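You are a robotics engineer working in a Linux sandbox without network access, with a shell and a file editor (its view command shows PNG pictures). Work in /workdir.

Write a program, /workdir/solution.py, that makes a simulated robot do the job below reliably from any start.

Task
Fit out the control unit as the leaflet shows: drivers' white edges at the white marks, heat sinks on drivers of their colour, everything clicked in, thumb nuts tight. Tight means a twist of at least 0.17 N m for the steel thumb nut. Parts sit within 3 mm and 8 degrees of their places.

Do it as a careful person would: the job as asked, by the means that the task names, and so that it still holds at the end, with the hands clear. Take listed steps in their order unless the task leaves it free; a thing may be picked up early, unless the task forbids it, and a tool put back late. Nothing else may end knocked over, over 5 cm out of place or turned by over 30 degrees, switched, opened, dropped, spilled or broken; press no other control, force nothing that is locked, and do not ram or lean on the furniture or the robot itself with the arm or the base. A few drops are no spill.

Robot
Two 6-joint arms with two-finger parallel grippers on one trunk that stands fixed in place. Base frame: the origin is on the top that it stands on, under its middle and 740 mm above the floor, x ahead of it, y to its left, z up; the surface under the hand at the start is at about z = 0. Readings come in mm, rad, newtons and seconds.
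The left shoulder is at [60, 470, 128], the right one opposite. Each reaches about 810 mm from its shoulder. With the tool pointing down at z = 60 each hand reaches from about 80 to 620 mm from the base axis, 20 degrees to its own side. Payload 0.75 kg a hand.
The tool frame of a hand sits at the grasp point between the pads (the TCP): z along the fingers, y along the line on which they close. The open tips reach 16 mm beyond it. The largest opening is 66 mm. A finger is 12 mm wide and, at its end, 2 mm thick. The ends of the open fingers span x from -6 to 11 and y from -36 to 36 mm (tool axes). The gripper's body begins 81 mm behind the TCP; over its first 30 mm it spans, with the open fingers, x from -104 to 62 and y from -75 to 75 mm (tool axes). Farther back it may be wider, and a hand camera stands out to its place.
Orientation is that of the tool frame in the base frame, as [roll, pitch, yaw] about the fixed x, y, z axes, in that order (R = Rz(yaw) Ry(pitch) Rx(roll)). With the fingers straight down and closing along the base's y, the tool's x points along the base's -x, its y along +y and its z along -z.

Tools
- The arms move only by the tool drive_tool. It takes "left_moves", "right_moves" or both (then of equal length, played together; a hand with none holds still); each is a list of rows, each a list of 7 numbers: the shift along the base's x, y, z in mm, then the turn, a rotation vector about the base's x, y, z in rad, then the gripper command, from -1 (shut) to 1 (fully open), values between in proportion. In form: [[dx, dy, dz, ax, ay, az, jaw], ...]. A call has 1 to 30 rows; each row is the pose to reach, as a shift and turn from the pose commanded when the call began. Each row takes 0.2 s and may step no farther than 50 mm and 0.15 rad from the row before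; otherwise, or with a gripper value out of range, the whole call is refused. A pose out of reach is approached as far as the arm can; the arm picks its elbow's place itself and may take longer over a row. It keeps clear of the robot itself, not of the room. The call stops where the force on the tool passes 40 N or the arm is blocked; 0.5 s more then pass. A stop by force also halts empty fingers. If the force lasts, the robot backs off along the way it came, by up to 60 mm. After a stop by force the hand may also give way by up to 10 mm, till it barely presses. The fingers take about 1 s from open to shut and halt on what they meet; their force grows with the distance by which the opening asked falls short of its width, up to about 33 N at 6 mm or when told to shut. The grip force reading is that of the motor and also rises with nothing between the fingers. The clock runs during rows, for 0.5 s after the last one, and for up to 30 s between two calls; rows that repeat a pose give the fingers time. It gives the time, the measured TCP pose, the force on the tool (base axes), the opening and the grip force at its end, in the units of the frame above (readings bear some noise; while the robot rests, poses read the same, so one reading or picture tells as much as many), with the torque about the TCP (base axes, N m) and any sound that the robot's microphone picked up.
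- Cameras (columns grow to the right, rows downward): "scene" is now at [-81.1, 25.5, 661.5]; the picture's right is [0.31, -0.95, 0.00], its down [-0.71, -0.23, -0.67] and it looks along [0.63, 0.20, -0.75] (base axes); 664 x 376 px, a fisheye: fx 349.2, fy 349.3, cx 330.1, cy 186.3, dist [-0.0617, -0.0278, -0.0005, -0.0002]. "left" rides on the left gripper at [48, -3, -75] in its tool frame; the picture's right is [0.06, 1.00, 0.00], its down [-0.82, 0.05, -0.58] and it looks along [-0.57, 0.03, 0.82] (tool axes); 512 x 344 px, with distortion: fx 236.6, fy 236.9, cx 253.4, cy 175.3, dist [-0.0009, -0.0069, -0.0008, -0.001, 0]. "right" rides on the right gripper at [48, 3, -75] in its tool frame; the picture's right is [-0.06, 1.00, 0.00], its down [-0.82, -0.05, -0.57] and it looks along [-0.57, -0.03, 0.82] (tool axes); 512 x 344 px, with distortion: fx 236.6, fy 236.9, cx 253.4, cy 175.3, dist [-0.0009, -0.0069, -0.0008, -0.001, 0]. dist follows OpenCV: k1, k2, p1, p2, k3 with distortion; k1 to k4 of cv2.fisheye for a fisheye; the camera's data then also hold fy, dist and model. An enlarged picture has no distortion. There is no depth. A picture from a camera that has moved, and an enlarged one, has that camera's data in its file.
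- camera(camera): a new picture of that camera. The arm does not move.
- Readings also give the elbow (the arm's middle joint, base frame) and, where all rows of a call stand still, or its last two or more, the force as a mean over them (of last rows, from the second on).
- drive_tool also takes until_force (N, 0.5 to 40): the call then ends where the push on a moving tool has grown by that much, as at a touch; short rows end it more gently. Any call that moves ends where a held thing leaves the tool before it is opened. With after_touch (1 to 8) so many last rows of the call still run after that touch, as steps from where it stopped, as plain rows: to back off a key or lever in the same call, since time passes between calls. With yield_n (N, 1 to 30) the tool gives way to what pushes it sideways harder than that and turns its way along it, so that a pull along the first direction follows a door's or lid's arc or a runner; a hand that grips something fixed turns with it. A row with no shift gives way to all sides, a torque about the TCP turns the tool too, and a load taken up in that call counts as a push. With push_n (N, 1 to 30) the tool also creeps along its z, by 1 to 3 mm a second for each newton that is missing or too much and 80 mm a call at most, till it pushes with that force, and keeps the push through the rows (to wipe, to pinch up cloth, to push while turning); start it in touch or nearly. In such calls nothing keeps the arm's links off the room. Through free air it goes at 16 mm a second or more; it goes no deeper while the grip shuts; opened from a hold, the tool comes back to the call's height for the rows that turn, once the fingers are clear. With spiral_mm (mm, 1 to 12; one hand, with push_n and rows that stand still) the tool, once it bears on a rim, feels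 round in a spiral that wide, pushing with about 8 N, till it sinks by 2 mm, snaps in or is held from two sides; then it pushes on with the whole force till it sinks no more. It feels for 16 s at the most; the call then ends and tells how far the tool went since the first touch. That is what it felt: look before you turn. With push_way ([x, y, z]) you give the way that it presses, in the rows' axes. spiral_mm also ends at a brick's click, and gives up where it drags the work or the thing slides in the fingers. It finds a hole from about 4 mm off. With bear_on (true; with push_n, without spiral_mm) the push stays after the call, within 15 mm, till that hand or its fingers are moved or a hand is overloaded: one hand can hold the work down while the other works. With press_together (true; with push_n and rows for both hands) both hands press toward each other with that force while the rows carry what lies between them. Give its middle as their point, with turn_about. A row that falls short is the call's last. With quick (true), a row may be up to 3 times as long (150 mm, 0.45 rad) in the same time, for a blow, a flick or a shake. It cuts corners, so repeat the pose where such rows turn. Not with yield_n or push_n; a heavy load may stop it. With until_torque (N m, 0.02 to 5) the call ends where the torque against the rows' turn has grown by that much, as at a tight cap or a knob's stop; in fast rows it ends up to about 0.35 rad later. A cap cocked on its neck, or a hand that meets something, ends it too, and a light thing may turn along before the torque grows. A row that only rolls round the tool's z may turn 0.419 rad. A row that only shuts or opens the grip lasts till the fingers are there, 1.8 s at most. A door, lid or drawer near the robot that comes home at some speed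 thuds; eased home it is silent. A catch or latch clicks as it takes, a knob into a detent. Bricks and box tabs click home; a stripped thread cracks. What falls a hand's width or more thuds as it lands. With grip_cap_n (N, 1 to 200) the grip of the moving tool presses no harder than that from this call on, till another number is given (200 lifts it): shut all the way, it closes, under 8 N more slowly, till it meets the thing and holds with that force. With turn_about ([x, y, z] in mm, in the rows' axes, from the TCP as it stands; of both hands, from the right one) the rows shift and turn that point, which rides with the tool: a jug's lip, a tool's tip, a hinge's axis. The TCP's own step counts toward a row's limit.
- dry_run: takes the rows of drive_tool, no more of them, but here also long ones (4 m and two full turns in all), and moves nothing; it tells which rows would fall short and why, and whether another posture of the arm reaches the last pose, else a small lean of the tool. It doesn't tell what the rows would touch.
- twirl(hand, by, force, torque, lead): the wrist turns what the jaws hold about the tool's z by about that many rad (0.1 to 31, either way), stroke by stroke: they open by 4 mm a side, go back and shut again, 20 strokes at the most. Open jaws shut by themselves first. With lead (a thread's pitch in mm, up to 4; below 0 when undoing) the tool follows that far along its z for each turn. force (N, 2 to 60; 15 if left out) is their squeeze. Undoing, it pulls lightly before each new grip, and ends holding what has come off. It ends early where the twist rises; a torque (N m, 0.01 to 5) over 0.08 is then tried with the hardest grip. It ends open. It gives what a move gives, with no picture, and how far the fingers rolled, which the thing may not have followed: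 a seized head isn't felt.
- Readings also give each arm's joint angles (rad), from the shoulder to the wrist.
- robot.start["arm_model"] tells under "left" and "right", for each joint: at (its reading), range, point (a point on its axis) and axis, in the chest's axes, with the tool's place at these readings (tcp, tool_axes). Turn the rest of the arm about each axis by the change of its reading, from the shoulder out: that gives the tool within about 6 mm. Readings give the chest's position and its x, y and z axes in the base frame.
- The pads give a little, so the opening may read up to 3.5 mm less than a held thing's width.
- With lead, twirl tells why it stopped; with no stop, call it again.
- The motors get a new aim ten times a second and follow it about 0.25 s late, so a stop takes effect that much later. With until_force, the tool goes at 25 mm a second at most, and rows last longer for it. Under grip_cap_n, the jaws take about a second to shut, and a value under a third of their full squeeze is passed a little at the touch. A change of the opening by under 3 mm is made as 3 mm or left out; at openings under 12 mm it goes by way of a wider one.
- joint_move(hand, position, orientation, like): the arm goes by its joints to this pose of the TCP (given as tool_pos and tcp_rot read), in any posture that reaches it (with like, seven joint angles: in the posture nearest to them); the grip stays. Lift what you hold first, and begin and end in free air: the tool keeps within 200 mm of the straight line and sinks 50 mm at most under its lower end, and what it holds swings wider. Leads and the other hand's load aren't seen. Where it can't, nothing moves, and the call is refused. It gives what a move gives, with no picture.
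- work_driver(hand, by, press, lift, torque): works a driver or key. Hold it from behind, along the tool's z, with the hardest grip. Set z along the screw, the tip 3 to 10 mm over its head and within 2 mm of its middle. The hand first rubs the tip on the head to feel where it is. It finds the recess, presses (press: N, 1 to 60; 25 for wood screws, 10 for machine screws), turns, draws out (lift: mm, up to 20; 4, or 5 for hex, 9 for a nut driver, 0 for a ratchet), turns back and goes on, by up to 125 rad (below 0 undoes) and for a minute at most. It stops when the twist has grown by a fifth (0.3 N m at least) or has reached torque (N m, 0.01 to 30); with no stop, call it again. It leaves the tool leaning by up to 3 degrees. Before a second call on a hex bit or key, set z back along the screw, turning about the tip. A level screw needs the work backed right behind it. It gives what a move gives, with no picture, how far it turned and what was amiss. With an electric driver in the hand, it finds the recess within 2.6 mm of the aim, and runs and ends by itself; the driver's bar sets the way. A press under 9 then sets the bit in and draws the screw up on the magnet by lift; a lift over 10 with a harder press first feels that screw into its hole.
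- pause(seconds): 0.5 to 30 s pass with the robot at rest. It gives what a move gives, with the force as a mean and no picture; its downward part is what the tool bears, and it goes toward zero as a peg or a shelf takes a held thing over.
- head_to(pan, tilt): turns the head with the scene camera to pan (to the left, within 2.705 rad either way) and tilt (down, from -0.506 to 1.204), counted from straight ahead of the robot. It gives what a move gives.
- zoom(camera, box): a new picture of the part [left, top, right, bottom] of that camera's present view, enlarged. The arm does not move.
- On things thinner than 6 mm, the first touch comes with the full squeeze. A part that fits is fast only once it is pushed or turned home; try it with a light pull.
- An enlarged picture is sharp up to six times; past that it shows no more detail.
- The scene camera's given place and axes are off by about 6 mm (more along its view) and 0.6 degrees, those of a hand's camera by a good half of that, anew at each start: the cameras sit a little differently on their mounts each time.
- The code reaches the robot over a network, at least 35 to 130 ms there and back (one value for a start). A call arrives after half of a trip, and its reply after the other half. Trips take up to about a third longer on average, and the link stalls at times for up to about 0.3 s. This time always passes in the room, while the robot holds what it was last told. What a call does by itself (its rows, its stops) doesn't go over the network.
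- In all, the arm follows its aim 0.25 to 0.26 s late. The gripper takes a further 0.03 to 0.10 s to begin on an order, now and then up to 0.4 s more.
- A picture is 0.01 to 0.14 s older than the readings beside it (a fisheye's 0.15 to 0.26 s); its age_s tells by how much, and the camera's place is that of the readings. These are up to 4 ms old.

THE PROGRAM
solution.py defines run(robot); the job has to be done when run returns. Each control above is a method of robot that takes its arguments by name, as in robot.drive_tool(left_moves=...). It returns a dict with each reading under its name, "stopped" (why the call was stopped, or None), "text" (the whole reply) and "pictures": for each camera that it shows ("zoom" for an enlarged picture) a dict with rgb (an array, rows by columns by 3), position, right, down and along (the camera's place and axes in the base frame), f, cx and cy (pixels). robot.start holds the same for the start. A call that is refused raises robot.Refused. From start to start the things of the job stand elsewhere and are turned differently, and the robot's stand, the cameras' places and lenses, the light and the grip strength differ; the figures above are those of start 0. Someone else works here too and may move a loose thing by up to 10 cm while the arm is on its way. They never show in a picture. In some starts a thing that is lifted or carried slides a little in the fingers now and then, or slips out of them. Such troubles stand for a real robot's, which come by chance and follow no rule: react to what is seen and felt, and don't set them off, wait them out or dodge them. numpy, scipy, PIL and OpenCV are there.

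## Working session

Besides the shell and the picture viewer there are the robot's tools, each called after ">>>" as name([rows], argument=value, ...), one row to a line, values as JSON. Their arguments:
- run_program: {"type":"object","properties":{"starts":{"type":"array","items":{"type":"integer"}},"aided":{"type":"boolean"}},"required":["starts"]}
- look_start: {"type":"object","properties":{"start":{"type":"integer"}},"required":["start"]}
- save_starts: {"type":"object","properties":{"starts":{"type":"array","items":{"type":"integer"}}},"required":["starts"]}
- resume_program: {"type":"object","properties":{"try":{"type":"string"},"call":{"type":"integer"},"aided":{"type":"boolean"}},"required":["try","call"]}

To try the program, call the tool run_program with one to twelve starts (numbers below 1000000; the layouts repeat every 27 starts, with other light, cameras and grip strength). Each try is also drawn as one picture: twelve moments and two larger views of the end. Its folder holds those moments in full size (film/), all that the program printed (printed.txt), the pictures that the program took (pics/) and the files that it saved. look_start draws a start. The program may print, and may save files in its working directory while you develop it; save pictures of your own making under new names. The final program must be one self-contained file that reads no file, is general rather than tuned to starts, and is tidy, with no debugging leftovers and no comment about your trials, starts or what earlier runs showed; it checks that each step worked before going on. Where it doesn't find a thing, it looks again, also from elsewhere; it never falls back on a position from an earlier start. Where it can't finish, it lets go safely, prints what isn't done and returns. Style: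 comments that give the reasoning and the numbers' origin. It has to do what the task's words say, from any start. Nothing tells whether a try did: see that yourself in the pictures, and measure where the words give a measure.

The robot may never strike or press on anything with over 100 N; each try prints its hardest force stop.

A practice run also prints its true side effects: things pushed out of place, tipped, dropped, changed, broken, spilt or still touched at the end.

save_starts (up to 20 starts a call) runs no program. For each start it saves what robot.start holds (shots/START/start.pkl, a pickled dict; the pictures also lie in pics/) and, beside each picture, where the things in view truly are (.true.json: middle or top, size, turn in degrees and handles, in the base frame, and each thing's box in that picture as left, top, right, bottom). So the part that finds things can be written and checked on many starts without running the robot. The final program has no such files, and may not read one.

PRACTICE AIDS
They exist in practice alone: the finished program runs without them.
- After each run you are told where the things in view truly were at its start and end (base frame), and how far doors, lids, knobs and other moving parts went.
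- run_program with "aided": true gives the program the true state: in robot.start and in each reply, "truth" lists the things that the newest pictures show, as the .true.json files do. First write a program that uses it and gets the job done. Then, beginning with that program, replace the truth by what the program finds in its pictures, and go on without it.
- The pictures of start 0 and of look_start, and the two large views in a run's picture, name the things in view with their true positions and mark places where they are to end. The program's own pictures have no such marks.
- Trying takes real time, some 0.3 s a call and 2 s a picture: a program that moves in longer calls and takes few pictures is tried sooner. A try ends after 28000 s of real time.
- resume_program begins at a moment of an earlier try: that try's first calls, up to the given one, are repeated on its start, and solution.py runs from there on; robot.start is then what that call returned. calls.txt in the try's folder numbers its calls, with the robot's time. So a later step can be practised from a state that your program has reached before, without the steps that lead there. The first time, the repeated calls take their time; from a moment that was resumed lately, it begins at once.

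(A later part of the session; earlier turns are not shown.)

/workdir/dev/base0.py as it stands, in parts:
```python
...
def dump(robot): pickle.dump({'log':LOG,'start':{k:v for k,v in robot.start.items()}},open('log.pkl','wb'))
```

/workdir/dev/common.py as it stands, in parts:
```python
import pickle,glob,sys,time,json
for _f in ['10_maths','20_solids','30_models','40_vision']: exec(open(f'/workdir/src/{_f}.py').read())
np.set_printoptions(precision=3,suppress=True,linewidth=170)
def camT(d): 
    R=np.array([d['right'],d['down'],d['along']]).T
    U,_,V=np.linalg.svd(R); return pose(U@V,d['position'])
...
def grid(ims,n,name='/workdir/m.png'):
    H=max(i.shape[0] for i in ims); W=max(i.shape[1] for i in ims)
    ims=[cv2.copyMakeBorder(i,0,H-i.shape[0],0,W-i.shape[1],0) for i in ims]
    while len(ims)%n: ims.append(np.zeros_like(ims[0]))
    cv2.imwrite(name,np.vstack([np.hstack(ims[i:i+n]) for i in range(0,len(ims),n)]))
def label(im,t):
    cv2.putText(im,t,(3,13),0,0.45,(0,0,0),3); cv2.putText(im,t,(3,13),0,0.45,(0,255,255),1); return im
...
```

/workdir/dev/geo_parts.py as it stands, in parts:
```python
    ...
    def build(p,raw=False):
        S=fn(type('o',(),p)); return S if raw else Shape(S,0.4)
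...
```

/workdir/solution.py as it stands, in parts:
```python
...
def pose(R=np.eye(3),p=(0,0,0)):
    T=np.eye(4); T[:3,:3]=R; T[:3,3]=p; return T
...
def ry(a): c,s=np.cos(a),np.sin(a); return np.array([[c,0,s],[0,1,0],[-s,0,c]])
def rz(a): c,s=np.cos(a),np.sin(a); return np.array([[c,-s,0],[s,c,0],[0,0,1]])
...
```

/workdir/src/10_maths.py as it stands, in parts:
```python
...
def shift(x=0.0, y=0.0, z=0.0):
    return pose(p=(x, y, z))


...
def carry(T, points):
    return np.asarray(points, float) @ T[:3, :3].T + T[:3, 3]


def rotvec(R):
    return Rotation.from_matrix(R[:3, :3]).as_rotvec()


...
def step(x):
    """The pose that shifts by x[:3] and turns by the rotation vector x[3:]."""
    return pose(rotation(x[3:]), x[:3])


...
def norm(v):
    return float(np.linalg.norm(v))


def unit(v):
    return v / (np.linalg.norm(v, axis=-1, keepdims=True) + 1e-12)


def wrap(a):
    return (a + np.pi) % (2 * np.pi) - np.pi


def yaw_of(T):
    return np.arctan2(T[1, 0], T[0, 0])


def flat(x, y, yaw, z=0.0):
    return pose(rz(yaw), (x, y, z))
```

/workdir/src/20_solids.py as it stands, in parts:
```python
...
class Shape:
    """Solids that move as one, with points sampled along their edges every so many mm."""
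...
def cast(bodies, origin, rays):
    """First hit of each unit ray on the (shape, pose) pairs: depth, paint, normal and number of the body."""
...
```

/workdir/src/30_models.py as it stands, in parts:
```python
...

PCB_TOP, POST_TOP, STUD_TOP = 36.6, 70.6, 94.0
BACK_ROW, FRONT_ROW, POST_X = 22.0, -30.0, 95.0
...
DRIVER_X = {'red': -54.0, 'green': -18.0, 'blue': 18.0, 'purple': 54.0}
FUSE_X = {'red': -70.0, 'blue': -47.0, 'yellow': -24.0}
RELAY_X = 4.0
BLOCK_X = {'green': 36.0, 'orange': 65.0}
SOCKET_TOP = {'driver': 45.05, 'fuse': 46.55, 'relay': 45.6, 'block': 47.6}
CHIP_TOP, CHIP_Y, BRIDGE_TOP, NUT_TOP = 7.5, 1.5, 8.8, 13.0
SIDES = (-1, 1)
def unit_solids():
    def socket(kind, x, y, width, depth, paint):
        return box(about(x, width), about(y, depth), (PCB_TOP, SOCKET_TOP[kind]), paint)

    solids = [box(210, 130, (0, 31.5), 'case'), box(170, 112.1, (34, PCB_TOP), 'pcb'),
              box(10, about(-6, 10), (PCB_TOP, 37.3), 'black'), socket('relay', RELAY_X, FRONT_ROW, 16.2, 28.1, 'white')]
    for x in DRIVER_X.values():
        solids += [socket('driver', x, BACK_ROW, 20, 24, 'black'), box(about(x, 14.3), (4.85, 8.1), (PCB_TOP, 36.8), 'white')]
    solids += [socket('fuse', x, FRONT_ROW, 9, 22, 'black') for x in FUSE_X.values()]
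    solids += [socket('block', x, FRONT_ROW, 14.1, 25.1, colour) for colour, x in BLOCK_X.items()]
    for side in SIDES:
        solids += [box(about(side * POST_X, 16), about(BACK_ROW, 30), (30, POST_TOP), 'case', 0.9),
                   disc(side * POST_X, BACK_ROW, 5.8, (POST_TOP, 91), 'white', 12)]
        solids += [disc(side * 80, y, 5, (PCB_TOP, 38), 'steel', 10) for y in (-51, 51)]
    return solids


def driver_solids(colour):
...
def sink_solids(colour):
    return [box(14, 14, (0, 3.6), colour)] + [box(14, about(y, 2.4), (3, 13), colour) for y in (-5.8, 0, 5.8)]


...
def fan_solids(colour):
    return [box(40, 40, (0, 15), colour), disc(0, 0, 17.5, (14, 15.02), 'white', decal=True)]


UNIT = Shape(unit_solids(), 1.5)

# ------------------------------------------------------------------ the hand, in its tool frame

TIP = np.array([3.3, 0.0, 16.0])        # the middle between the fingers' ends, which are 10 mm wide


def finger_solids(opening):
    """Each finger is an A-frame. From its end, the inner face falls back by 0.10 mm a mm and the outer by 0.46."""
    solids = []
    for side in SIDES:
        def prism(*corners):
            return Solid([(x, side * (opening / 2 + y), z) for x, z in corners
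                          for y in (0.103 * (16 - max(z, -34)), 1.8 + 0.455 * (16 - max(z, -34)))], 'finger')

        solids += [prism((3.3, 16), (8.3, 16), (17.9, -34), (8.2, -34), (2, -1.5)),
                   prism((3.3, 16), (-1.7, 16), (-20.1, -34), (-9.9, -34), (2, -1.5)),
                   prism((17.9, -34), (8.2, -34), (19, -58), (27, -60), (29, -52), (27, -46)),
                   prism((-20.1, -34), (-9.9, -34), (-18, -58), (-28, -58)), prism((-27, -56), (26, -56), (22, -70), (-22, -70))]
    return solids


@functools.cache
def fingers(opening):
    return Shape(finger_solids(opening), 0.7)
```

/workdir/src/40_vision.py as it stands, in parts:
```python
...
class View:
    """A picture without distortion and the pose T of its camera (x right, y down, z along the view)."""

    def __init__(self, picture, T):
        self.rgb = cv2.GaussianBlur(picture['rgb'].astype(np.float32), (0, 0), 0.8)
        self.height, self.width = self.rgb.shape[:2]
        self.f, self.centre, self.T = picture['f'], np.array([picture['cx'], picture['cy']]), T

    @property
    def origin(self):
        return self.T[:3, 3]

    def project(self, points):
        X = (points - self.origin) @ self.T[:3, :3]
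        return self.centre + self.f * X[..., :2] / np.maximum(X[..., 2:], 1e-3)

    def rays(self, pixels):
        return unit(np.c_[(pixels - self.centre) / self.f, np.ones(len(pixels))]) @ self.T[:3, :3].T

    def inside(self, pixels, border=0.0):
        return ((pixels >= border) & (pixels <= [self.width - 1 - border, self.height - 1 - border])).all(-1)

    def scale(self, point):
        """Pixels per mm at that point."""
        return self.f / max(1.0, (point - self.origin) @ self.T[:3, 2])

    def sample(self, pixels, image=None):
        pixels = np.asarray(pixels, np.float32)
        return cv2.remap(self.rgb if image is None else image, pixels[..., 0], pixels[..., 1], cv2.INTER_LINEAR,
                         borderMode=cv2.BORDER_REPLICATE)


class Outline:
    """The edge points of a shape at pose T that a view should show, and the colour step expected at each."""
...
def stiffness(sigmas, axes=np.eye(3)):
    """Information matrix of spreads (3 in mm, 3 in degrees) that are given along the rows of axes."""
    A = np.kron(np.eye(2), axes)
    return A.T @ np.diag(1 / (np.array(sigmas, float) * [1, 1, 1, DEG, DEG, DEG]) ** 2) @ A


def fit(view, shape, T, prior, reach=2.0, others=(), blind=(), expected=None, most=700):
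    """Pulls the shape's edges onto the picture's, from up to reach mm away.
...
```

```bash
cd /workdir; cat > dev/t2.py <<'E'
exec(open('dev/common.py').read())
cal=pickle.load(open('dev/cal3.pkl','rb'))
for run,rec in cal.items():
    D=pickle.load(open(run+'/log.pkl','rb')); ds=[d for d in D['log'] if d['name'].startswith('c_')]
    tr={}
    for d in [D['start']]+ds:
        for t in d.get('truth') or []: tr[t['name']+str(t['centre'])]=t
    views=[]
    for r in rec:
        d=[d for d in ds if np.allclose(camT(d),r['cam'])][0]
        if r['score']>.6: views.append((View(d,r['U']@inv(r['CU'])),r))
    for t in tr.values():
        n=t['name']
        if 'sink' in n: sh=Shape(sink_solids(n.split()[0])); T0=flat(*t['centre'][:2],t['yaw']*DEG,-5)
        elif 'fan' in n and 'square' in n: sh=Shape(fan_solids('black')); T0=flat(*t['centre'][:2],t['yaw']*DEG,-5)
        elif 'driver' in n and t['centre'][2]==7: sh=Shape(driver_solids(n.split()[0])); T0=flat(*t['centre'][:2],t['yaw']*DEG,.8)
        else: continue
        T=T0
        for it in range(3):
            H=np.zeros((6,6)); b=np.zeros(6); k=0
            for v,r in views:
                if not v.inside(v.project(T[:3,3]),20): continue
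                F=[(fingers(66),v.T@inv(r['M']))]
                f=fit(v,sh,T,stiffness([3,3,3,.5,.5,2]),2.5 if it==0 else 1,others=F+[(UNIT,r['U'])],most=200)
                if f.score>.5 and f.count>40: I=f.info+stiffness([30,30,30,1,1,10]); H+=I; b+=I@gap(T,f.T); k+=1
            if k<3: break
            T=T@step(np.linalg.solve(H,b))
        if k>=3: print(run,n,k,(T[:3,3]-T0[:3,3]+[0,0,-5]).round(2))
E
python3 dev/t2.py
```

```text
runs/007_start11 red motor driver 4 [ 1.67  2.12 -6.49]
runs/007_start11 blue motor driver 38 [ 0.43 -0.53 -5.59]
runs/007_start11 red heat sink 5 [ 1.69  0.14 -4.81]
runs/007_start11 green heat sink 26 [ 0.98 -0.6  -5.57]
runs/007_start11 blue heat sink 6 [ 1.36 -0.47 -5.29]
runs/007_start11 purple heat sink 26 [ 1.23 -0.78 -5.46]
runs/007_start11 square fan 6 [-2.83 -2.4  -6.32]
runs/007_start13 blue motor driver 24 [ 0.24  0.2  -5.45]
runs/007_start13 red heat sink 6 [ 0.21  1.47 -6.12]
runs/007_start13 green heat sink 37 [-0.5   0.02 -5.58]
runs/007_start13 blue heat sink 17 [ 0.07  0.22 -5.63]
runs/007_start13 purple heat sink 21 [ 0.25  0.   -5.63]
runs/007_start13 square fan 13 [-0.05  0.14 -5.78]
```

```bash
cd /workdir; python3 - <<'E'
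s=open('src/30_models.py').read()
s=s.replace("36.6, 70.6, 94.0","42.2, 76.2, 94.0").replace("{'driver': 45.05, 'fuse': 46.55, 'relay': 45.6, 'block': 47.6}","{'driver': 50.65, 'fuse': 52.15, 'relay': 51.2, 'block': 53.2}")
s=s.replace("(0, 31.5), 'case'","(6, 37.1), 'case'").replace("(34, PCB_TOP)","(39.6, PCB_TOP)").replace("(PCB_TOP, 37.3)","(PCB_TOP, 42.9)").replace("(PCB_TOP, 36.8)","(PCB_TOP, 42.4)").replace("(30, POST_TOP)","(36, POST_TOP)").replace("(POST_TOP, 91)","(POST_TOP, STUD_TOP)").replace("(PCB_TOP, 38)","(PCB_TOP, 43.6)")
open('src/30_models.py','w').write(s)
E
cat > src/50_arm.py <<'E'

# ------------------------------------------------------------------ the arms
# The links are those of robot.start['arm_model']: waist, shoulder, elbow and a wrist whose three axes meet.

SHOULDER = {'left': np.array([60, 470, 128.1]), 'right': np.array([60, -470, 128.1])}
JOINT_SIGNS = {'left': np.array([-1, 1, 1, -1, 1, -1]), 'right': np.ones(6)}
UPPER_ARM, FOREARM, HAND, ELBOW_BEND = 305.94, 300.0, 200.0, 0.1974
# The joints' ranges less a margin; the elbow and the wrist also stay away from their straight positions.
LOWEST = np.array([-2.9, -1.7, 0.34, -2.9, 0.35, -2.9])
HIGHEST = np.array([2.9, 1.17, 2.95, 2.9, 2.1, 2.9])
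# A joint sticks until its aim has moved by up to this much (rad), as seen in sweeps back and forth.
STICKING = np.array([0.012, 0.055, 0.028, 0.022, 0.018, 0.014])
DOWN = np.diag([-1.0, 1.0, -1.0])


def forward(side, q):
    upper, fore = rz(q[0]) @ ry(q[1] + ELBOW_BEND), rz(q[0]) @ ry(q[1] + q[2])
    R = fore @ rz(q[3]) @ ry(q[4]) @ rz(q[5])
    return pose(R, SHOULDER[side] + UPPER_ARM * upper[:, 2] + FOREARM * fore[:, 2] + HAND * R[:, 2])


def inverse(side, T):
    """Joint angles with the elbow up; for a pose that is too far, those of the arm stretched toward it."""
    wrist = T[:3, 3] - HAND * T[:3, 2] - SHOULDER[side]
    bend = np.arccos(np.clip((wrist @ wrist - UPPER_ARM ** 2 - FOREARM ** 2) / (2 * UPPER_ARM * FOREARM), -1, 1))
    waist, elbow = np.arctan2(wrist[1], wrist[0]), bend + ELBOW_BEND
    shoulder = (np.arctan2(np.hypot(*wrist[:2]), wrist[2]) - ELBOW_BEND
                - np.arctan2(FOREARM * np.sin(bend), UPPER_ARM + FOREARM * np.cos(bend)))
    M = (rz(waist) @ ry(shoulder + elbow)).T @ T[:3, :3]
    return np.array([waist, shoulder, elbow, np.arctan2(M[1, 2], M[0, 2]), np.arccos(np.clip(M[2, 2], -1, 1)),
                     np.arctan2(M[2, 1], -M[2, 0])])


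def slack(q):
    """How far the tightest joint is from the end of its usable range."""
    return float(np.minimum(q - LOWEST, HIGHEST - q).min())


def picture_pose(picture):
    U, _, V = np.linalg.svd(np.array([picture['right'], picture['down'], picture['along']]).T)
    return pose(U @ V, picture['position'])


class Link:
    """The robot's controls and its newest readings."""

    def __init__(self, robot):
        self.robot, self.last = robot, robot.start

    def do(self, control, **arguments):
        self.last = getattr(self.robot, control)(**arguments)
        return self.last

    def zoom(self, camera, box):
        return self.robot.zoom(camera=camera, box=[round(float(b), 1) for b in box])['pictures']['zoom']


class Arm:
    """One arm. Poses are the true ones of its fingers: the readings, corrected by the calibration."""

    def __init__(self, link, side):
        self.link, self.side = link, side
        self.offsets, self.flange = np.zeros(6), EYE
        self.lens = link.last['pictures'][side]
        self.eye = inv(forward(side, self.q)) @ picture_pose(self.lens)
        self.aim, self.jaw = self.q, 1.0
        self.held, self.grip = None, None       # the part between the fingers and its pose in the tool frame

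    def reading(self, name):
        return self.link.last[f'{self.side}_{name}']

    @property
    def q(self):
        return np.array(self.reading('joint angles'))[[0, 1, 3, 4, 5, 6]] * JOINT_SIGNS[self.side]

    @property
    def opening(self):
        return self.reading('gripper_width')

    @property
    def T(self):
        return self.place(self.q)

    def place(self, q):
        return forward(self.side, q + self.offsets) @ self.flange

    def solve(self, T):
        q = inverse(self.side, T @ inv(self.flange)) - self.offsets
        return np.r_[q[:5], wrap(q[5])]

    def bodies(self):
        """What of the hand hides things from its camera."""
        return [(fingers(round(self.opening * 2) / 2), self.T)] + ([(self.held.shape, self.T @ self.grip)] if self.held else [])

    def look(self, points, margin=0.0):
        """An enlarged picture that shows these points with so many mm round them."""
        camera, lens = self.T @ self.eye, self.lens
        X = carry(inv(camera), np.atleast_2d(points))
        depth = np.maximum(X[:, 2:], 30)
        at, pad = lens['f'] * X[:, :2] / depth + [lens['cx'], lens['cy']], lens['f'] * margin / depth
        size = np.array(lens['rgb'].shape[1::-1], float)
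        low, high = np.clip((at - pad).min(0), 0, size), np.clip((at + pad).max(0), 0, size)
        half = size / 2 * np.clip(((high - low) / size).max(), 1 / 6, 1)
        middle = np.clip((low + high) / 2, half, size - half)
        return View(self.link.zoom(self.side, [*(middle - half), *(middle + half)]), camera)

    def follow(self, aims, **options):
        """Moves the motors' aim through these joint angles, a row each, or more where a step is too long."""
        path = []
        for start, end in zip([self.aim, *aims], aims):
            n = 1
            while True:
                poses = [forward(self.side, start + (end - start) * k / n) for k in range(n + 1)]
                steps = np.array([gap(A, B) for A, B in zip(poses, poses[1:])])
                if np.linalg.norm(steps[:, :3], axis=1).max() < 45 and np.linalg.norm(steps[:, 3:], axis=1).max() < 0.14:
                    break
                n += 1 + n // 4
            path += [start + (end - start) * k / n for k in range(1, n + 1)]
        # 20 rows turn by less than half a turn, so that their rotation vectors stay unambiguous.
        for first in range(0, len(path), 20):
            part, A = path[first:first + 20], forward(self.side, self.aim)
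            rows = [[*map(float, B[:3, 3] - A[:3, 3]), *map(float, rotvec(B[:3, :3] @ A[:3, :3].T)), float(self.jaw)]
                    for B in (forward(self.side, q) for q in part)]
            reply = self.link.do('drive_tool', **{f'{self.side}_moves': rows}, **options)
            self.aim = self.q if reply['stopped'] else part[-1]
            if reply['stopped']:
                break
        return reply

    def open_to(self, width, **options):
        self.jaw = float(np.clip(width / 33 - 1, -1, 1))
        return self.follow([self.aim] * 3, **options)

    def come_in(self, aim, way, back=30.0):
        """Arrives at the aim along the direction way, from so many mm back, with every joint last moved as it
        moves on that way. Then the joints' friction holds the hand off its aim by the same amount each time,
        and the hand goes straight on when the aim does."""
        T = self.place(aim)
        line = [aim + self.solve(shift(*-way * d) @ T) - self.solve(T) for d in (back, 0.6 * back, 0.25 * back, 0)]
        turning = line[-1] - line[-2]
        wound = line[0] - np.where(np.abs(turning) < 1e-3, 1, np.sign(turning)) * np.maximum(
            1.3 * STICKING - np.abs(line[-1] - line[0]), [1.3 * STICKING[0], 0, 0, 0, 0, 0])
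        return self.follow([line[0], wound, wound, *line, aim])
E
cat > build.sh <<'E'
#!/bin/bash
# build.sh [extra files]: concatenates src into solution.py
cd /workdir; cat src/[0-9]*.py "$@" > solution.py; python3 -m py_compile solution.py && wc -l solution.py
E
chmod +x build.sh; sed -i "s/for _f in \['10_maths','20_solids','30_models','40_vision'\]: exec(open(f'\/workdir\/src\/{_f}.py').read())/for _f in sorted(glob.glob('\/workdir\/src\/[0-9]*.py')): exec(compile(open(_f).read(),_f,'exec'))/" dev/common.py; head -3 dev/common.py; cat runs/008_start13/calls.txt | head -12; python3 - <<'E'
import pickle
st=pickle.load(open('/workdir/shots/3/start.pkl','rb')); print(st.keys()); print(st['text'][:1500]); print({k:v for k,v in st['pictures']['scene'].items() if k!='rgb'})
E
```

```text
import pickle,glob,sys,time,json
for _f in sorted(glob.glob('/workdir/src/[0-9]*.py')): exec(compile(open(_f).read(),_f,'exec'))
np.set_printoptions(precision=3,suppress=True,linewidth=170)
1 3.2 s drive_tool
2 6.2 s drive_tool
3 7.5 s head_to
4 11.3 s drive_tool
5 16.1 s drive_tool
6 17.3 s drive_tool
7 19.3 s drive_tool
8 19.4 s camera
9 19.5 s zoom
10 19.6 s camera
11 19.8 s zoom
12 19.9 s camera
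dict_keys(['stopped', 'text', 't', 'left_tool_pos', 'left_tcp_rot', 'left_force', 'left_ft_torque', 'left_gripper_width', 'left_gripper_force', 'left_joint angles', 'left_elbow', 'right_tool_pos', 'right_tcp_rot', 'right_force', 'right_ft_torque', 'right_gripper_width', 'right_gripper_force', 'right_joint angles', 'right_elbow', 'chest position', 'chest axes', 'head pan, tilt', 'pictures', 'arm_model'])
t: 0.0
left_tool_pos: [318.1, 272.6, 292.3]
left_tcp_rot: [3.133, -0.007, -3.141]
left_force: [-0.9, 0.3, 0.5]
left_ft_torque: [-0.04, -0.1, 0.0]
left_gripper_width: 66.0
left_gripper_force: 0.1
left_joint angles: [0.654, -0.087, 0.0, 1.457, -0.002, 1.784, 0.653]
left_elbow: [85.9, 450.0, 432.0]
right_tool_pos: [343.2, -88.3, 229.0]
right_tcp_rot: [-3.129, -0.007, 3.141]
right_force: [-0.7, -0.4, -0.5]
right_ft_torque: [0.04, -0.02, 0.01]
right_gripper_width: 66.0
right_gripper_force: 0.0
right_joint angles: [0.932, 0.447, 0.0, 0.937, 0.0, 1.772, 0.932]
right_elbow: [168.8, -323.1, 373.0]
chest position: [-0.1, -0.1, 128.0]
chest axes: [[1.0, 0.0, 0.0], [0.0, 1.0, 0.0], [0.0, 0.0, 1.0]]
head pan, tilt: [0.489, 1.121]
{'position': array([-103.3,   30.1,  641.6]), 'right': array([ 0.4688, -0.8833,  0.    ]), 'down': array([-0.7954, -0.4222, -0.4349]), 'along': array([ 0.3842,  0.2039, -0.9005]), 'f': 349.2, 'cx': 330.1, 'cy': 186.3, 'fy': 349.3, 'dist': array([-0.0617, -0.0278, -0.0005, -0.0002]), 'model': 'fisheye', 'age_s': 0.22}
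```

```bash
cd /workdir; cat > dev/x_survey.py <<'E'
import pickle
def scene_box(lens,points):
    X=carry(inv(picture_pose(lens)),points)
    K=np.array([[lens['f'],0,lens['cx']],[0,lens['fy'],lens['cy']],[0,0,1]])
    at=cv2.fisheye.projectPoints(X[None],np.zeros(3),np.zeros(3),K,np.array(lens['dist'],float))[0][0]
    size=lens['rgb'].shape[1::-1]
    return [*np.clip(at.min(0),0,size),*np.clip(at.max(0),0,size)]
def run(robot):
    link=Link(robot); out=[]
    for side,s in (('left',1),('right',-1)):
        a=Arm(link,side); q=inverse(side,pose(rz(0)@DOWN,SHOULDER[side]*[1,1,0]+[230,0,260])); q[0]=a.q[0]; q[5]=a.q[5]
        q2=q.copy(); q2[0]=s*.9; q2[5]=0
        a.follow([q,q2])
    link.do('head_to',pan=0.0,tilt=1.0)
    r=robot.camera(camera='scene'); lens=r['pictures']['scene']; out.append(dict(lens,truth=r.get('truth')))
    for x0,x1 in ((-40,310),(280,680)):
        for y0 in (-660,-340,-20,300):
            b=scene_box(lens,[(x,y,0) for x in (x0,x1) for y in (y0,y0+360)])
            r=robot.zoom(camera='scene',box=[float(v) for v in b]); out.append(dict(r['pictures']['zoom'],truth=r.get('truth'),box=b))
    pickle.dump(out,open('survey.pkl','wb'))
E
./build.sh dev/x_survey.py
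```

```text
621 solution.py
```

>>> run_program(starts=[3], aided=true)

```text
start 3: the program crashed; ended at 3 s after 1 calls; force stops 0; side effects: none; picture: runs/010_start3/film.png
truly, at the start (base frame, mm): control unit middle [419.0, 78.0, 47.0], turned 86.0 degrees; fan bridge middle [196.0, 92.0, 7.0], turned -61.0 degrees; red motor driver middle [197.0, 335.0, 8.0], turned 112.0 degrees; green motor driver middle [313.0, 525.0, 7.0], turned -36.0 degrees; blue motor driver middle [263.0, 308.0, 9.0], turned 164.0 degrees; purple motor driver middle [213.0, 394.0, 12.0], turned -74.0 degrees; red heat sink middle [410.0, 286.0, 7.0], turned 162.0 degrees; green heat sink middle [295.0, 205.0, 7.0], turned -88.0 degrees; blue heat sink middle [452.0, 341.0, 7.0], turned -117.0 degrees; purple heat sink middle [314.0, 269.0, 7.0], turned -92.0 degrees; red blade fuse middle [191.0, -113.0, 3.0], turned 172.0 degrees; blue blade fuse middle [189.0, -247.0, 3.0], turned 137.0 degrees; yellow blade fuse middle [399.0, -137.0, 3.0], turned 37.0 degrees; relay middle [345.0, -141.0, 7.0], turned 171.0 degrees; green terminal block middle [115.0, -80.0, 6.0], turned -128.0 degrees; orange terminal block middle [241.0, -154.0, 6.0], turned -179.0 degrees
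truly, at the end (base frame, mm): control unit middle [419.0, 78.0, 47.0], turned 86.0 degrees; fan bridge middle [196.0, 92.0, 7.0], turned -61.0 degrees; red motor driver middle [197.0, 335.0, 8.0], turned 112.0 degrees; green motor driver middle [313.0, 525.0, 7.0], turned -36.0 degrees; blue motor driver middle [263.0, 308.0, 9.0], turned 164.0 degrees; purple motor driver middle [213.0, 394.0, 12.0], turned -74.0 degrees; red heat sink middle [410.0, 286.0, 7.0], turned 162.0 degrees; green heat sink middle [295.0, 205.0, 7.0], turned -88.0 degrees; blue heat sink middle [452.0, 341.0, 7.0], turned -117.0 degrees; purple heat sink middle [314.0, 269.0, 7.0], turned -92.0 degrees; red blade fuse middle [191.0, -113.0, 3.0], turned 172.0 degrees; blue blade fuse middle [189.0, -247.0, 3.0], turned 137.0 degrees; yellow blade fuse middle [399.0, -137.0, 3.0], turned 37.0 degrees; relay middle [345.0, -141.0, 7.0], turned 171.0 degrees; green terminal block middle [115.0, -80.0, 6.0], turned -128.0 degrees; orange terminal block middle [241.0, -154.0, 6.0], turned -179.0 degrees
Traceback (most recent call last):
  File "solution.py", line 612, in run
    a=Arm(link,side); q=inverse(side,pose(rz(0)@DOWN,SHOULDER[side]*[1,1,0]+[230,0,260])); q[0]=a.q[0]; q[5]=a.q[5]
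  File "solution.py", line 522, in __init__
    self.lens = link.last['pictures'][side]
                ~~~~~~~~~~~~~~~~~~~~~^^^^^^
KeyError: 'right'
```

```bash
cd /workdir; sed -i "s/self.lens = link.last\['pictures'\]\[side\]/self.lens = link.robot.start['pictures'][side]/" src/50_arm.py; grep -n "self.lens =" src/50_arm.py; ./build.sh dev/x_survey.py
```

```text
64:        self.lens = link.robot.start['pictures'][side]
621 solution.py
```

>>> run_program(starts=[3], aided=true)

```text
start 3: the program ran to its end; ended at 9 s after 12 calls; force stops 0; side effects: none; picture: runs/011_start3/film.png
truly, at the start (base frame, mm): control unit middle [419.0, 78.0, 47.0], turned 86.0 degrees; fan bridge middle [196.0, 92.0, 7.0], turned -61.0 degrees; red motor driver middle [197.0, 335.0, 8.0], turned 112.0 degrees; green motor driver middle [313.0, 525.0, 7.0], turned -36.0 degrees; blue motor driver middle [263.0, 308.0, 9.0], turned 164.0 degrees; purple motor driver middle [213.0, 394.0, 12.0], turned -74.0 degrees; red heat sink middle [410.0, 286.0, 7.0], turned 162.0 degrees; green heat sink middle [295.0, 205.0, 7.0], turned -88.0 degrees; blue heat sink middle [452.0, 341.0, 7.0], turned -117.0 degrees; purple heat sink middle [314.0, 269.0, 7.0], turned -92.0 degrees; red blade fuse middle [191.0, -113.0, 3.0], turned 172.0 degrees; blue blade fuse middle [189.0, -247.0, 3.0], turned 137.0 degrees; yellow blade fuse middle [399.0, -137.0, 3.0], turned 37.0 degrees; relay middle [345.0, -141.0, 7.0], turned 171.0 degrees; green terminal block middle [115.0, -80.0, 6.0], turned -128.0 degrees; orange terminal block middle [241.0, -154.0, 6.0], turned -179.0 degrees
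truly, at the end (base frame, mm): control unit middle [419.0, 78.0, 47.0], turned 86.0 degrees; fan bridge middle [196.0, 92.0, 7.0], turned -61.0 degrees; red motor driver middle [197.0, 335.0, 8.0], turned 112.0 degrees; green motor driver middle [313.0, 525.0, 7.0], turned -36.0 degrees; blue motor driver middle [263.0, 308.0, 9.0], turned 164.0 degrees; purple motor driver middle [213.0, 394.0, 12.0], turned -74.0 degrees; red heat sink middle [410.0, 286.0, 7.0], turned 162.0 degrees; green heat sink middle [295.0, 205.0, 7.0], turned -88.0 degrees; blue heat sink middle [452.0, 341.0, 7.0], turned -117.0 degrees; purple heat sink middle [314.0, 269.0, 7.0], turned -92.0 degrees; red blade fuse middle [191.0, -113.0, 3.0], turned 172.0 degrees; blue blade fuse middle [189.0, -247.0, 3.0], turned 137.0 degrees; yellow blade fuse middle [399.0, -137.0, 3.0], turned 37.0 degrees; relay middle [345.0, -141.0, 7.0], turned 171.0 degrees; green terminal block middle [115.0, -80.0, 6.0], turned -128.0 degrees; orange terminal block middle [241.0, -154.0, 6.0], turned -179.0 degrees
```

```bash
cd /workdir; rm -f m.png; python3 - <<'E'
exec(open('dev/common.py').read())
S=pickle.load(open('runs/011_start3/survey.pkl','rb'))
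for d in S[1:]: print(np.round(d['box']),d['rgb'].shape,round(d['f']),len(d['truth']))
grid([cv2.resize(d['rgb'][:,:,::-1],None,fx=.7,fy=.7,interpolation=cv2.INTER_AREA) for d in S[8:0:-1]+S[:1]],4)
E
```

```text
[460. 192. 596. 344.] (664, 664, 3) 784 16
[319. 193. 499. 357.] (664, 664, 3) 1030 16
[161. 193. 341. 357.] (664, 664, 3) 1029 16
[ 64. 192. 200. 344.] (664, 664, 3) 784 16
[432.  86. 573. 204.] (664, 664, 3) 1047 16
[321.  83. 477. 206.] (664, 664, 3) 1321 16
[183.  83. 339. 206.] (664, 664, 3) 1319 16
[ 87.  86. 228. 204.] (664, 664, 3) 1048 16
```

View /workdir/m.png

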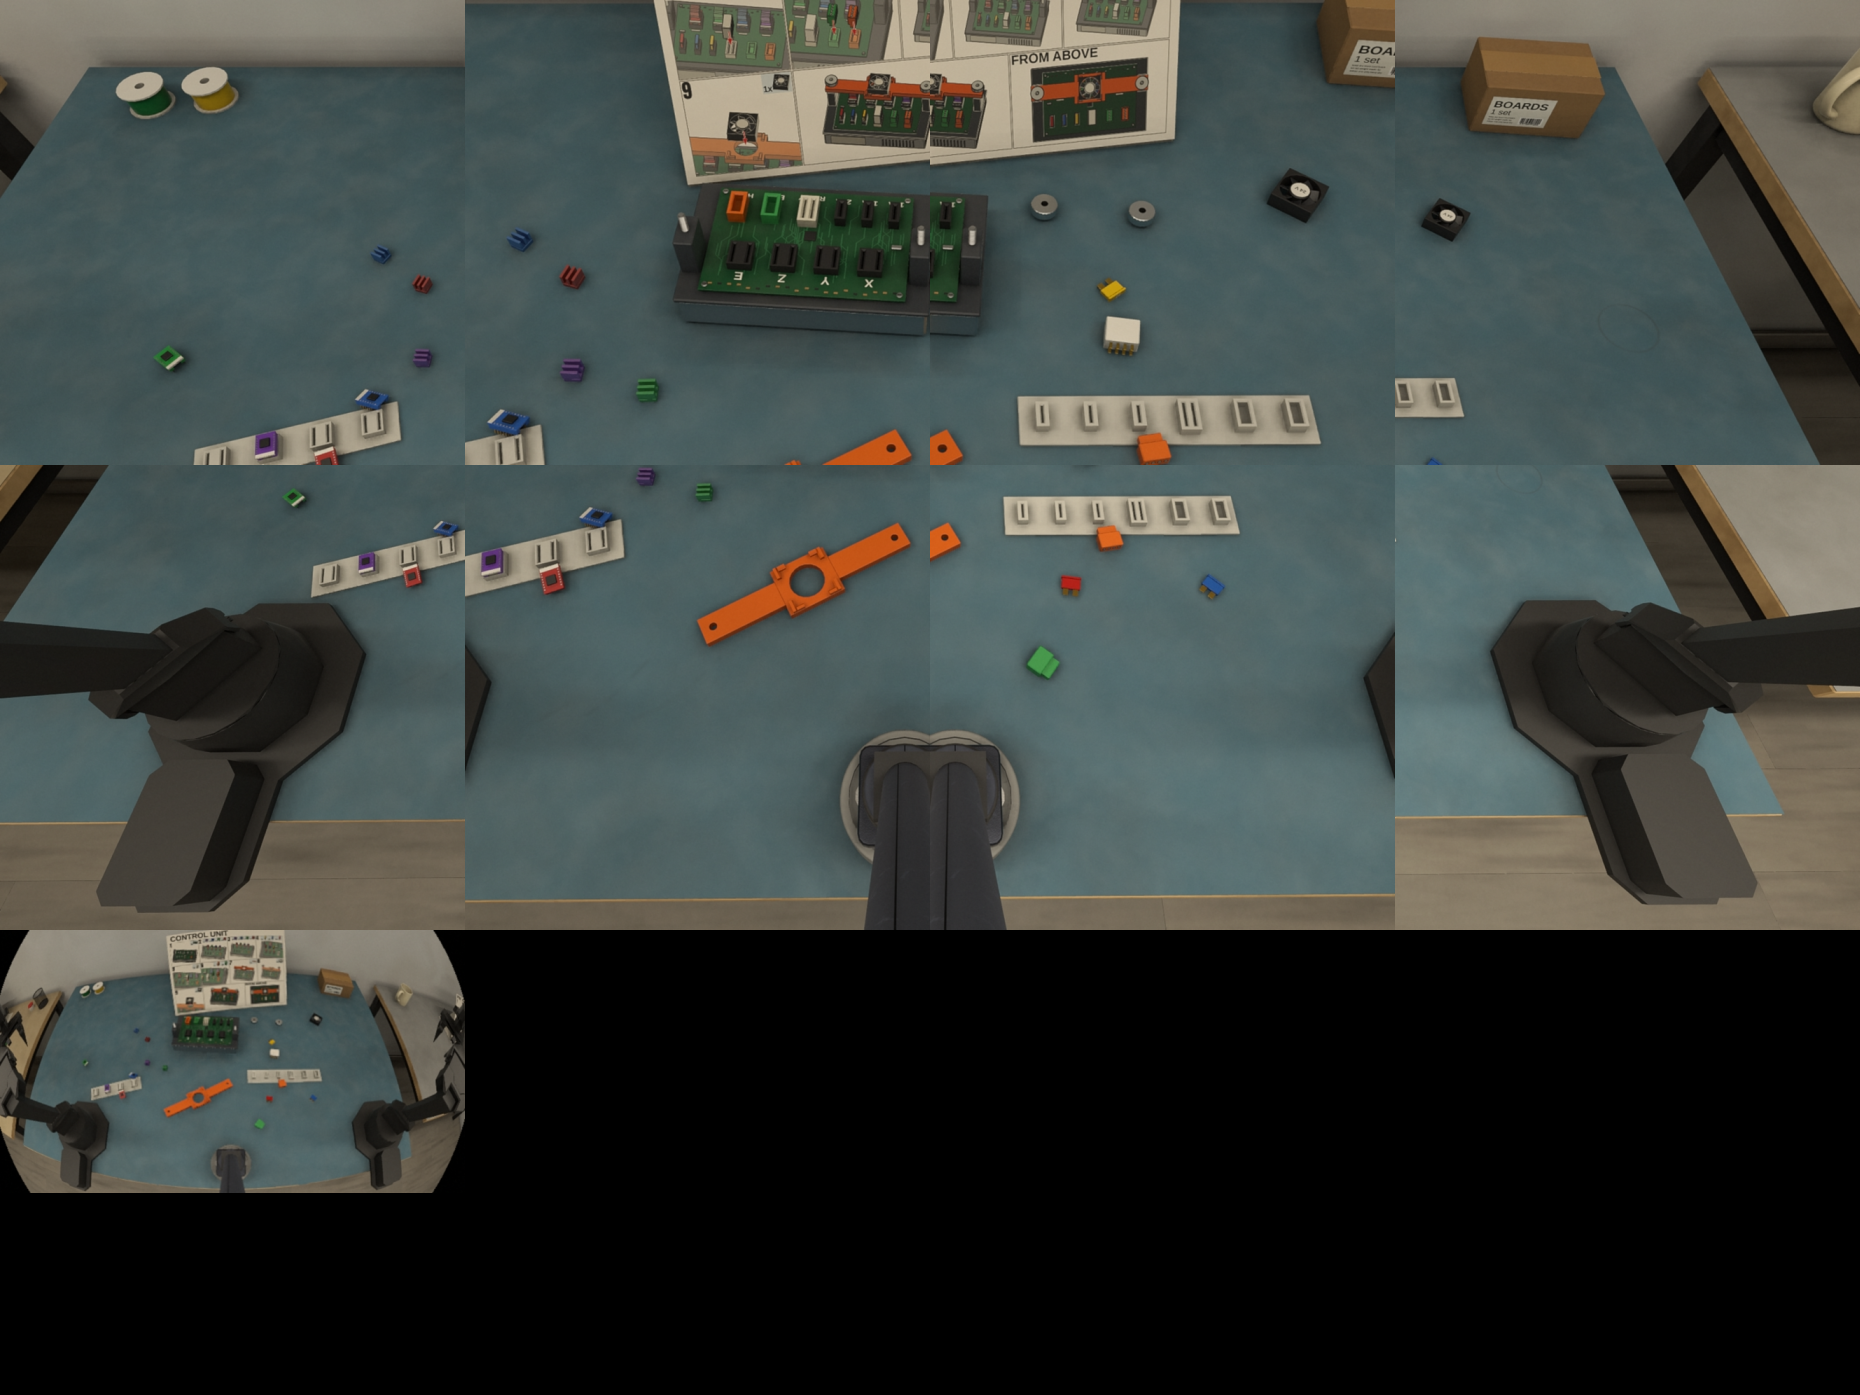

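```bash
cd /workdir; python3 - <<'E'
s=open('src/40_vision.py').read()
s=s.replace('''    """A picture without distortion and the pose T of its camera (x right, y down, z along the view)."""

    def __init__(self, picture, T):
''','''    """A picture without distortion and the pose T of its camera (x right, y down, z along the view).

    tint is the camera's colour cast; the exposure is the picture's own, and the mat in it tells that.
    """

    def __init__(self, picture, T, tint=None):
''')
s=s.replace('''np.array([picture['cx'], picture['cy']]), T

''','''np.array([picture['cx'], picture['cy']]), T
        cast_on_mat = np.log(self.rgb[::6, ::6].reshape(-1, 3) + 1) - np.log(PAINT_RGB[0])
        level = cast_on_mat.mean(1)
        hue = cast_on_mat - level[:, None]
        if tint is None:
            tint = np.zeros(3)
            for width in (0.2, 0.15, 0.1, 0.06, 0.04):
                weight = np.exp(-((hue - tint) ** 2).sum(1) / width ** 2) * (level > -0.6)
                tint = weight @ hue / (weight.sum() + 1e-9)
        on_mat = (np.linalg.norm(hue - tint, axis=1) < 0.06) & (level > -0.7)
        self.tint, self.gain = tint, np.exp(tint + (np.percentile(level[on_mat], 65) if on_mat.mean() > 0.03 else 0.1))

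''')
open('src/40_vision.py','w').write(s)
E
cat > src/45_search.py <<'E'

# ------------------------------------------------------------------ searching for shapes by their colours

# How bright a face may be, against its paint: one that looks up, and one that is upright or in a shadow.
SHADES = np.array([[0.62, 0.8, 1.0, 1.25], [0.28, 0.4, 0.56, 0.78]])


def likeness(colours, gain):
    """How well each colour fits each paint, lit and shaded, from 0 to 1: shape (..., paints, 2)."""
    expected = np.log(np.minimum(255, PAINT_RGB[:, None, None] * SHADES[..., None] * gain) + 12).reshape(-1, 3)
    grey = np.ones(3) / np.sqrt(3)
    hue = expected - np.log(expected.mean(1, keepdims=True) * 0 + 1) - np.log(gain)
    hue -= hue.mean(1, keepdims=True)
    strength = np.linalg.norm(hue, axis=1, keepdims=True)
    along = unit(hue + [1e-3, 0, -1e-3])
    # Gloss washes a colour out but hardly shifts its hue, hence the wider spread along it.
    axes = np.stack([along / (0.06 + 0.25 * strength), np.cross(grey, along) / (0.06 + 0.08 * strength),
                     np.broadcast_to(grey / 0.35, along.shape)], 1).astype(np.float32)
    miss = np.log(colours.reshape(-1, 3) + 12) @ axes.reshape(-1, 3).T - (axes @ expected[..., None]).ravel().astype(np.float32)
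    cost = (miss * miss).reshape(len(miss), len(PAINTS), 2, -1, 3).sum(4).min(3)
    return np.exp(-cost / 2).reshape(*colours.shape[:-1], len(PAINTS), 2)


def grown(mask, cells):
    size = 2 * int(round(cells)) + 1
    return cv2.dilate(mask.astype(np.uint8), cv2.getStructuringElement(cv2.MORPH_ELLIPSE, (size, size))) > 0


class Patch:
    """A square of cells round a point of a view, and for each paint what a cell gains from being of that paint
    rather than the mat or one of the known bodies, whose places may be off by doubt mm."""

    def __init__(self, view, centre, radius, spread, known, doubt):
        self.view, self.centre, self.cell = view, centre, max(radius / 20, (radius + spread) / 70)
        self.half, self.rim = int((radius + spread) / self.cell) + 4, int(radius / self.cell) + 3
        sight = unit(centre - view.origin)
        right = unit(np.cross(view.T[:3, 1], sight))
        k = np.arange(-self.half, self.half + 1) * self.cell
        self.points = centre + k[None, :, None] * right + k[:, None, None] * np.cross(sight, right)
        self.rays = unit(self.points - view.origin)
        at = view.project(self.points)
        blurred = cv2.GaussianBlur(view.rgb, (0, 0), max(0.1, 0.3 * self.cell * view.scale(centre)))
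        like = likeness(view.sample(at, blurred), view.gain)
        depth, paint, _, body = (a.reshape(len(k), len(k), *a.shape[1:]) for a in cast(known, view.origin, self.rays.reshape(-1, 3)))
        ground = like[..., 0, :].max(2)
        for p in np.unique(paint[body >= 0]):
            ground = np.maximum(ground, like[..., p, :].max(2) * grown((paint == p) & (body >= 0), doubt / self.cell))
        self.open = view.inside(at) & ~grown(depth < norm(centre - view.origin) - radius, 1)
        self.gain = (like - ground[..., None, None]) * self.open[..., None, None]

    def stencil(self, shape, T, window):
        """Weights on the gains: the shape's faces, and against them its main paint in a band outside it."""
        rays = self.rays[window]
        _, paint, normal, body = cast([(shape, T)], self.view.origin, rays.reshape(-1, 3))
        face = np.where(body < 0, -1, 2 * paint + (normal[:, 2] < 0.55)).reshape(rays.shape[:2])
        gain, inside = self.gain.reshape(*self.open.shape, -1), face >= 0
        beyond = -np.clip(self.gain[..., shape.solids[0].paint, :].max(2), 0, 1)
        return [(gain[..., f], face == f) for f in np.unique(face[inside])] + [(beyond, grown(inside, 3) & ~grown(inside, 0.6))], inside

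    def best_place(self, shape, T, level):
        """Slides the shape, which T has at the patch's centre, to where it gains most: gain (mm2) and pose."""
        window = (slice(self.half - self.rim, self.half + self.rim + 1),) * 2
        total = sum(cv2.matchTemplate(np.ascontiguousarray(gain, np.float32), mask.astype(np.float32), cv2.TM_CCORR)
                    for gain, mask in self.stencil(shape, T, window)[0])
        row, column = np.unravel_index(total.argmax(), total.shape)
        way = self.points[row + self.rim, column + self.rim] - self.view.origin
        way = way * ((self.centre - self.view.origin)[2] / way[2] if level else 1)
        return total.max() * self.cell ** 2, shift(*(self.view.origin + way - self.centre)) @ T

    def judge(self, shape, T):
        """The gain (mm2) of the shape at T, and its share of the shape's visible area."""
        layers, inside = self.stencil(shape, T, (slice(None),) * 2)
        total = sum(gain[mask].sum() for gain, mask in layers)
        return total * self.cell ** 2, total / max((inside & self.open).sum(), 0.3 * inside.sum(), 1)


def locate(view, shape, guesses, spread, sigmas, known=(), blind=(), doubt=3.0, level=True, tries=4):
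    """The best fit of a shape that lies within spread mm of one of the guesses, which share their place.

    sigmas say how far the edges may pull it from there, in the base frame's axes. With level, it is slid along
    the table rather than across the view. The fit also carries the gain and share of its colours.
    """
    known = [*known, *blind]
    centre = carry(guesses[0], shape.middle)
    for spread in [spread] + [shape.radius / 3] * bool(spread > 0.1 * norm(centre - view.origin)):
        patch, found = Patch(view, centre, shape.radius, spread, known, doubt), []
        for T in guesses:
            lift = np.array([0, 0, carry(T, shape.middle)[2] - centre[2]]) * level
            sight = unit(centre - view.origin)
            along = sight * lift[2] / min(sight[2], -0.2)
            found.append(patch.best_place(shape, shift(*(centre + along - carry(T, shape.middle))) @ T, level))
        found.sort(key=lambda entry: -entry[0])
        centre = carry(found[0][1], shape.middle)
        guesses = [T for _, T in found[:max(12, len(found) // 8)]]
    fits = []
    for _, T in found[:tries]:
        prior = stiffness(sigmas, T[:3, :3])
        result = fit(view, shape, T, prior, 2.5 * patch.cell, known, blind, most=250)
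        result.gain, result.share = patch.judge(shape, result.T)
        fits.append(result)
    return max(fits, key=lambda f: f.gain * (0.5 + f.score))
E
python3 - <<'E'
s=open('/workdir/src/45_search.py').read()
s=s.replace("hue = expected - np.log(expected.mean(1, keepdims=True) * 0 + 1) - np.log(gain)","hue = expected - np.log(gain)")
open('/workdir/src/45_search.py','w').write(s)
s=open('/workdir/src/30_models.py').read()
s=s.replace('''UNIT = Shape(unit_solids(), 1.5)
''','''UNIT = Shape(unit_solids(), 1.5)
LYING = ry(np.pi / 2)


class Part:
    """A part of the job. seat is its place in the unit's frame; T is where it is, None while that is unknown."""

    def __init__(self, kind, colour, solids, seat, turns=2, lying=False):
        self.kind, self.colour, self.name = kind, colour, f'{colour} {kind}'
        self.shape, self.seat, self.lying = Shape(solids(colour), 1.0 if kind == 'bridge' else 0.5), seat, lying
        self.turns = turns      # so many turns about its z leave it looking the same
        self.T, self.fitted = None, False

    def twins(self, T):
        return [T @ pose(rz(2 * np.pi * k / self.turns)) for k in range(self.turns)]

    def resting(self, R, place):
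        """Its pose on the table, turned by R, with its middle over that place."""
        middle = R @ self.shape.middle
        return pose(R, (place[0] - middle[0], place[1] - middle[1], -(self.shape.corners @ R[2]).min()))

    def usual_poses(self, place):
        yaws = np.arange(0, 360 / (1 if self.lying else self.turns), 6 if self.kind == 'bridge' else 15) * DEG
        return [self.resting(rz(yaw) @ (LYING if self.lying else np.eye(3)), place) for yaw in yaws]

    def any_poses(self, place):
        """Rotations some 25 degrees apart."""
        ups = [(0, 0), (np.pi, 0)] + [(lean * DEG, a) for lean, n in ((25, 6), (55, 10), (90, 12), (135, 8))
                                      for a in np.arange(0, 2 * np.pi / self.turns - 0.01, 2 * np.pi / n)]
        return [self.resting(rz(yaw) @ ry(lean) @ rz(a), place) for lean, a in ups for yaw in np.arange(0, 360, 24) * DEG]


def parts_in_order():
    """The leaflet's steps 2 to 9."""
    on_driver, on_bridge = SOCKET_TOP['driver'] + CHIP_TOP, POST_TOP + BRIDGE_TOP
    return [
        *(Part('driver', c, driver_solids, shift(x, BACK_ROW, SOCKET_TOP['driver']), 1) for c, x in DRIVER_X.items()),
        *(Part('sink', c, sink_solids, shift(x, BACK_ROW + CHIP_Y, on_driver)) for c, x in DRIVER_X.items()),
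        *(Part('fuse', c, fuse_solids, shift(x, FRONT_ROW, SOCKET_TOP['fuse']), lying=True) for c, x in FUSE_X.items()),
        Part('relay', 'white', relay_solids, shift(RELAY_X, FRONT_ROW, SOCKET_TOP['relay']), lying=True),
        *(Part('block', c, block_solids, shift(x, FRONT_ROW, SOCKET_TOP['block']), lying=True) for c, x in BLOCK_X.items()),
        Part('bridge', 'orange', bridge_solids, shift(0, BACK_ROW, POST_TOP)),
        *(Part('nut', 'steel', nut_solids, shift(side * POST_X, BACK_ROW, on_bridge), 24) for side in SIDES),
        Part('fan', 'black', fan_solids, shift(0, BACK_ROW, on_bridge), 4)]

''')
open('/workdir/src/30_models.py','w').write(s)
E
cat >> dev/common.py <<'E'
KN={'motor driver':'driver','heat sink':'sink','blade fuse':'fuse','terminal block':'block'}
def myname(n):
    for a,b in KN.items(): n=n.replace(a,b)
    return {'relay':'white relay','fan bridge':'orange bridge','steel thumb nut':'steel nut','square fan':'black fan'}.get(n,n)
def crop(view,X,half,bodies,size=200,others=()):
    s=view.scale(X); p=view.project(X); up=size/2/(half*s)
    im=cv2.warpAffine(np.clip(view.rgb/view.gain*1.1,0,255).astype('u1')[:,:,::-1],np.array([[up,0,size/2-up*p[0]],[0,up,size/2-up*p[1]]]),(size,size),flags=cv2.INTER_CUBIC)
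    for sh,T in bodies:
        o=Outline(view,sh,T,others,most=500)
        if len(o.points):
            for q in (view.project(carry(T,o.points))-p)*up+size/2: cv2.circle(im,tuple(q.round().astype(int).tolist()),0,(0,255,255),-1)
    return im
E
cat > dev/t3.py <<'E'
exec(open('dev/common.py').read())
S=pickle.load(open('runs/011_start3/survey.pkl','rb')); tint=View(S[0],EYE).tint; print(tint)
views=[View(d,camT(d),tint) for d in S[1:]]; print([v.gain for v in views][:3])
tr={t['name']+str(t['centre']):t for d in S for t in d['truth']}; parts={p.name:p for p in parts_in_order()}; ims=[]
for t in tr.values():
    n=myname(t['name']); X=np.array(t['centre'],float)
    v=max(views,key=lambda v:min(*v.project(X),*(663-v.project(X))))
    t0=time.time()
    if n=='control unit': sh=UNIT; f=locate(v,UNIT,[flat(*X[:2],a*DEG) for a in range(0,360,10)],30,[5,5,3,1,1,10])
    elif n in parts: p=parts[n]; sh=p.shape; f=locate(v,sh,p.usual_poses(X),20,[3,3,1,3,3,10])
    else: continue
    c=carry(f.T,sh.middle); print(n,(c-X).round(1),round(yaw_of(f.T)/DEG),t['yaw'],t['tilt'],f'sc {f.score:.2f} gain {f.gain:.0f} sh {f.share:.2f} t {time.time()-t0:.2f}')
    ims.append(label(crop(v,c,sh.radius*1.3,[(sh,f.T)],260),n))
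grid(ims,7)
E
rm -f m.png; python3 dev/t3.py
```

```text
[ 0.047  0.023 -0.071]
[array([1.06 , 1.034, 0.942]), array([1.   , 0.976, 0.889]), array([0.894, 0.872, 0.794])]
control unit [-2.   2.   6.9] 86 86.0 0 sc 0.77 gain 7775 sh 0.31 t 0.39
orange bridge [-0.6  1.9 -0.4] 119 -61.0 0 sc 0.85 gain 4634 sh 0.73 t 0.22
red driver [-0.3  3.5 -1.2] 111 112.0 11 sc 0.55 gain 151 sh 0.34 t 0.15
green driver [-0.7  6.8 -0.2] -34 -36.0 0 sc 0.63 gain 196 sh 0.53 t 0.14
blue driver [ 1.4  4.2 -2.3] 162 164.0 23 sc 0.41 gain 104 sh 0.25 t 0.15
purple driver [ 1.2  7.9 -5.4] -73 -74.0 0 sc 0.75 gain 176 sh 0.43 t 0.15
red sink [ 0.7  5.2 -0.8] 163 162.0 0 sc 0.84 gain 80 sh 0.26 t 0.12
green sink [-0.2  2.7 -0.5] 92 -88.0 0 sc 0.77 gain 126 sh 0.43 t 0.11
blue sink [ 1.   5.5 -0.5] 64 -117.0 0 sc 0.73 gain 94 sh 0.31 t 0.12
purple sink [ 0.2  3.3 -0.6] 89 -92.0 0 sc 0.81 gain 85 sh 0.28 t 0.11
red fuse [ 0.8  1.5 -0.4] -47 172.0 90 sc 0.82 gain 209 sh 0.70 t 0.13
blue fuse [ 1.4  0.5 -0.2] -61 137.0 90 sc 0.80 gain 177 sh 0.62 t 0.12
yellow fuse [ 2.   1.9 -0.5] -152 37.0 90 sc 0.69 gain 186 sh 0.69 t 0.13
white relay [1.5 1.7 0.5] -53 171.0 90 sc 0.75 gain 629 sh 0.79 t 0.18
green block [-0.1  0.3  0.4] -134 -128.0 90 sc 0.64 gain 333 sh 0.63 t 0.10
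orange block [1.2 0.8 0.1] -31 -179.0 92 sc 0.72 gain 405 sh 0.76 t 0.10
```

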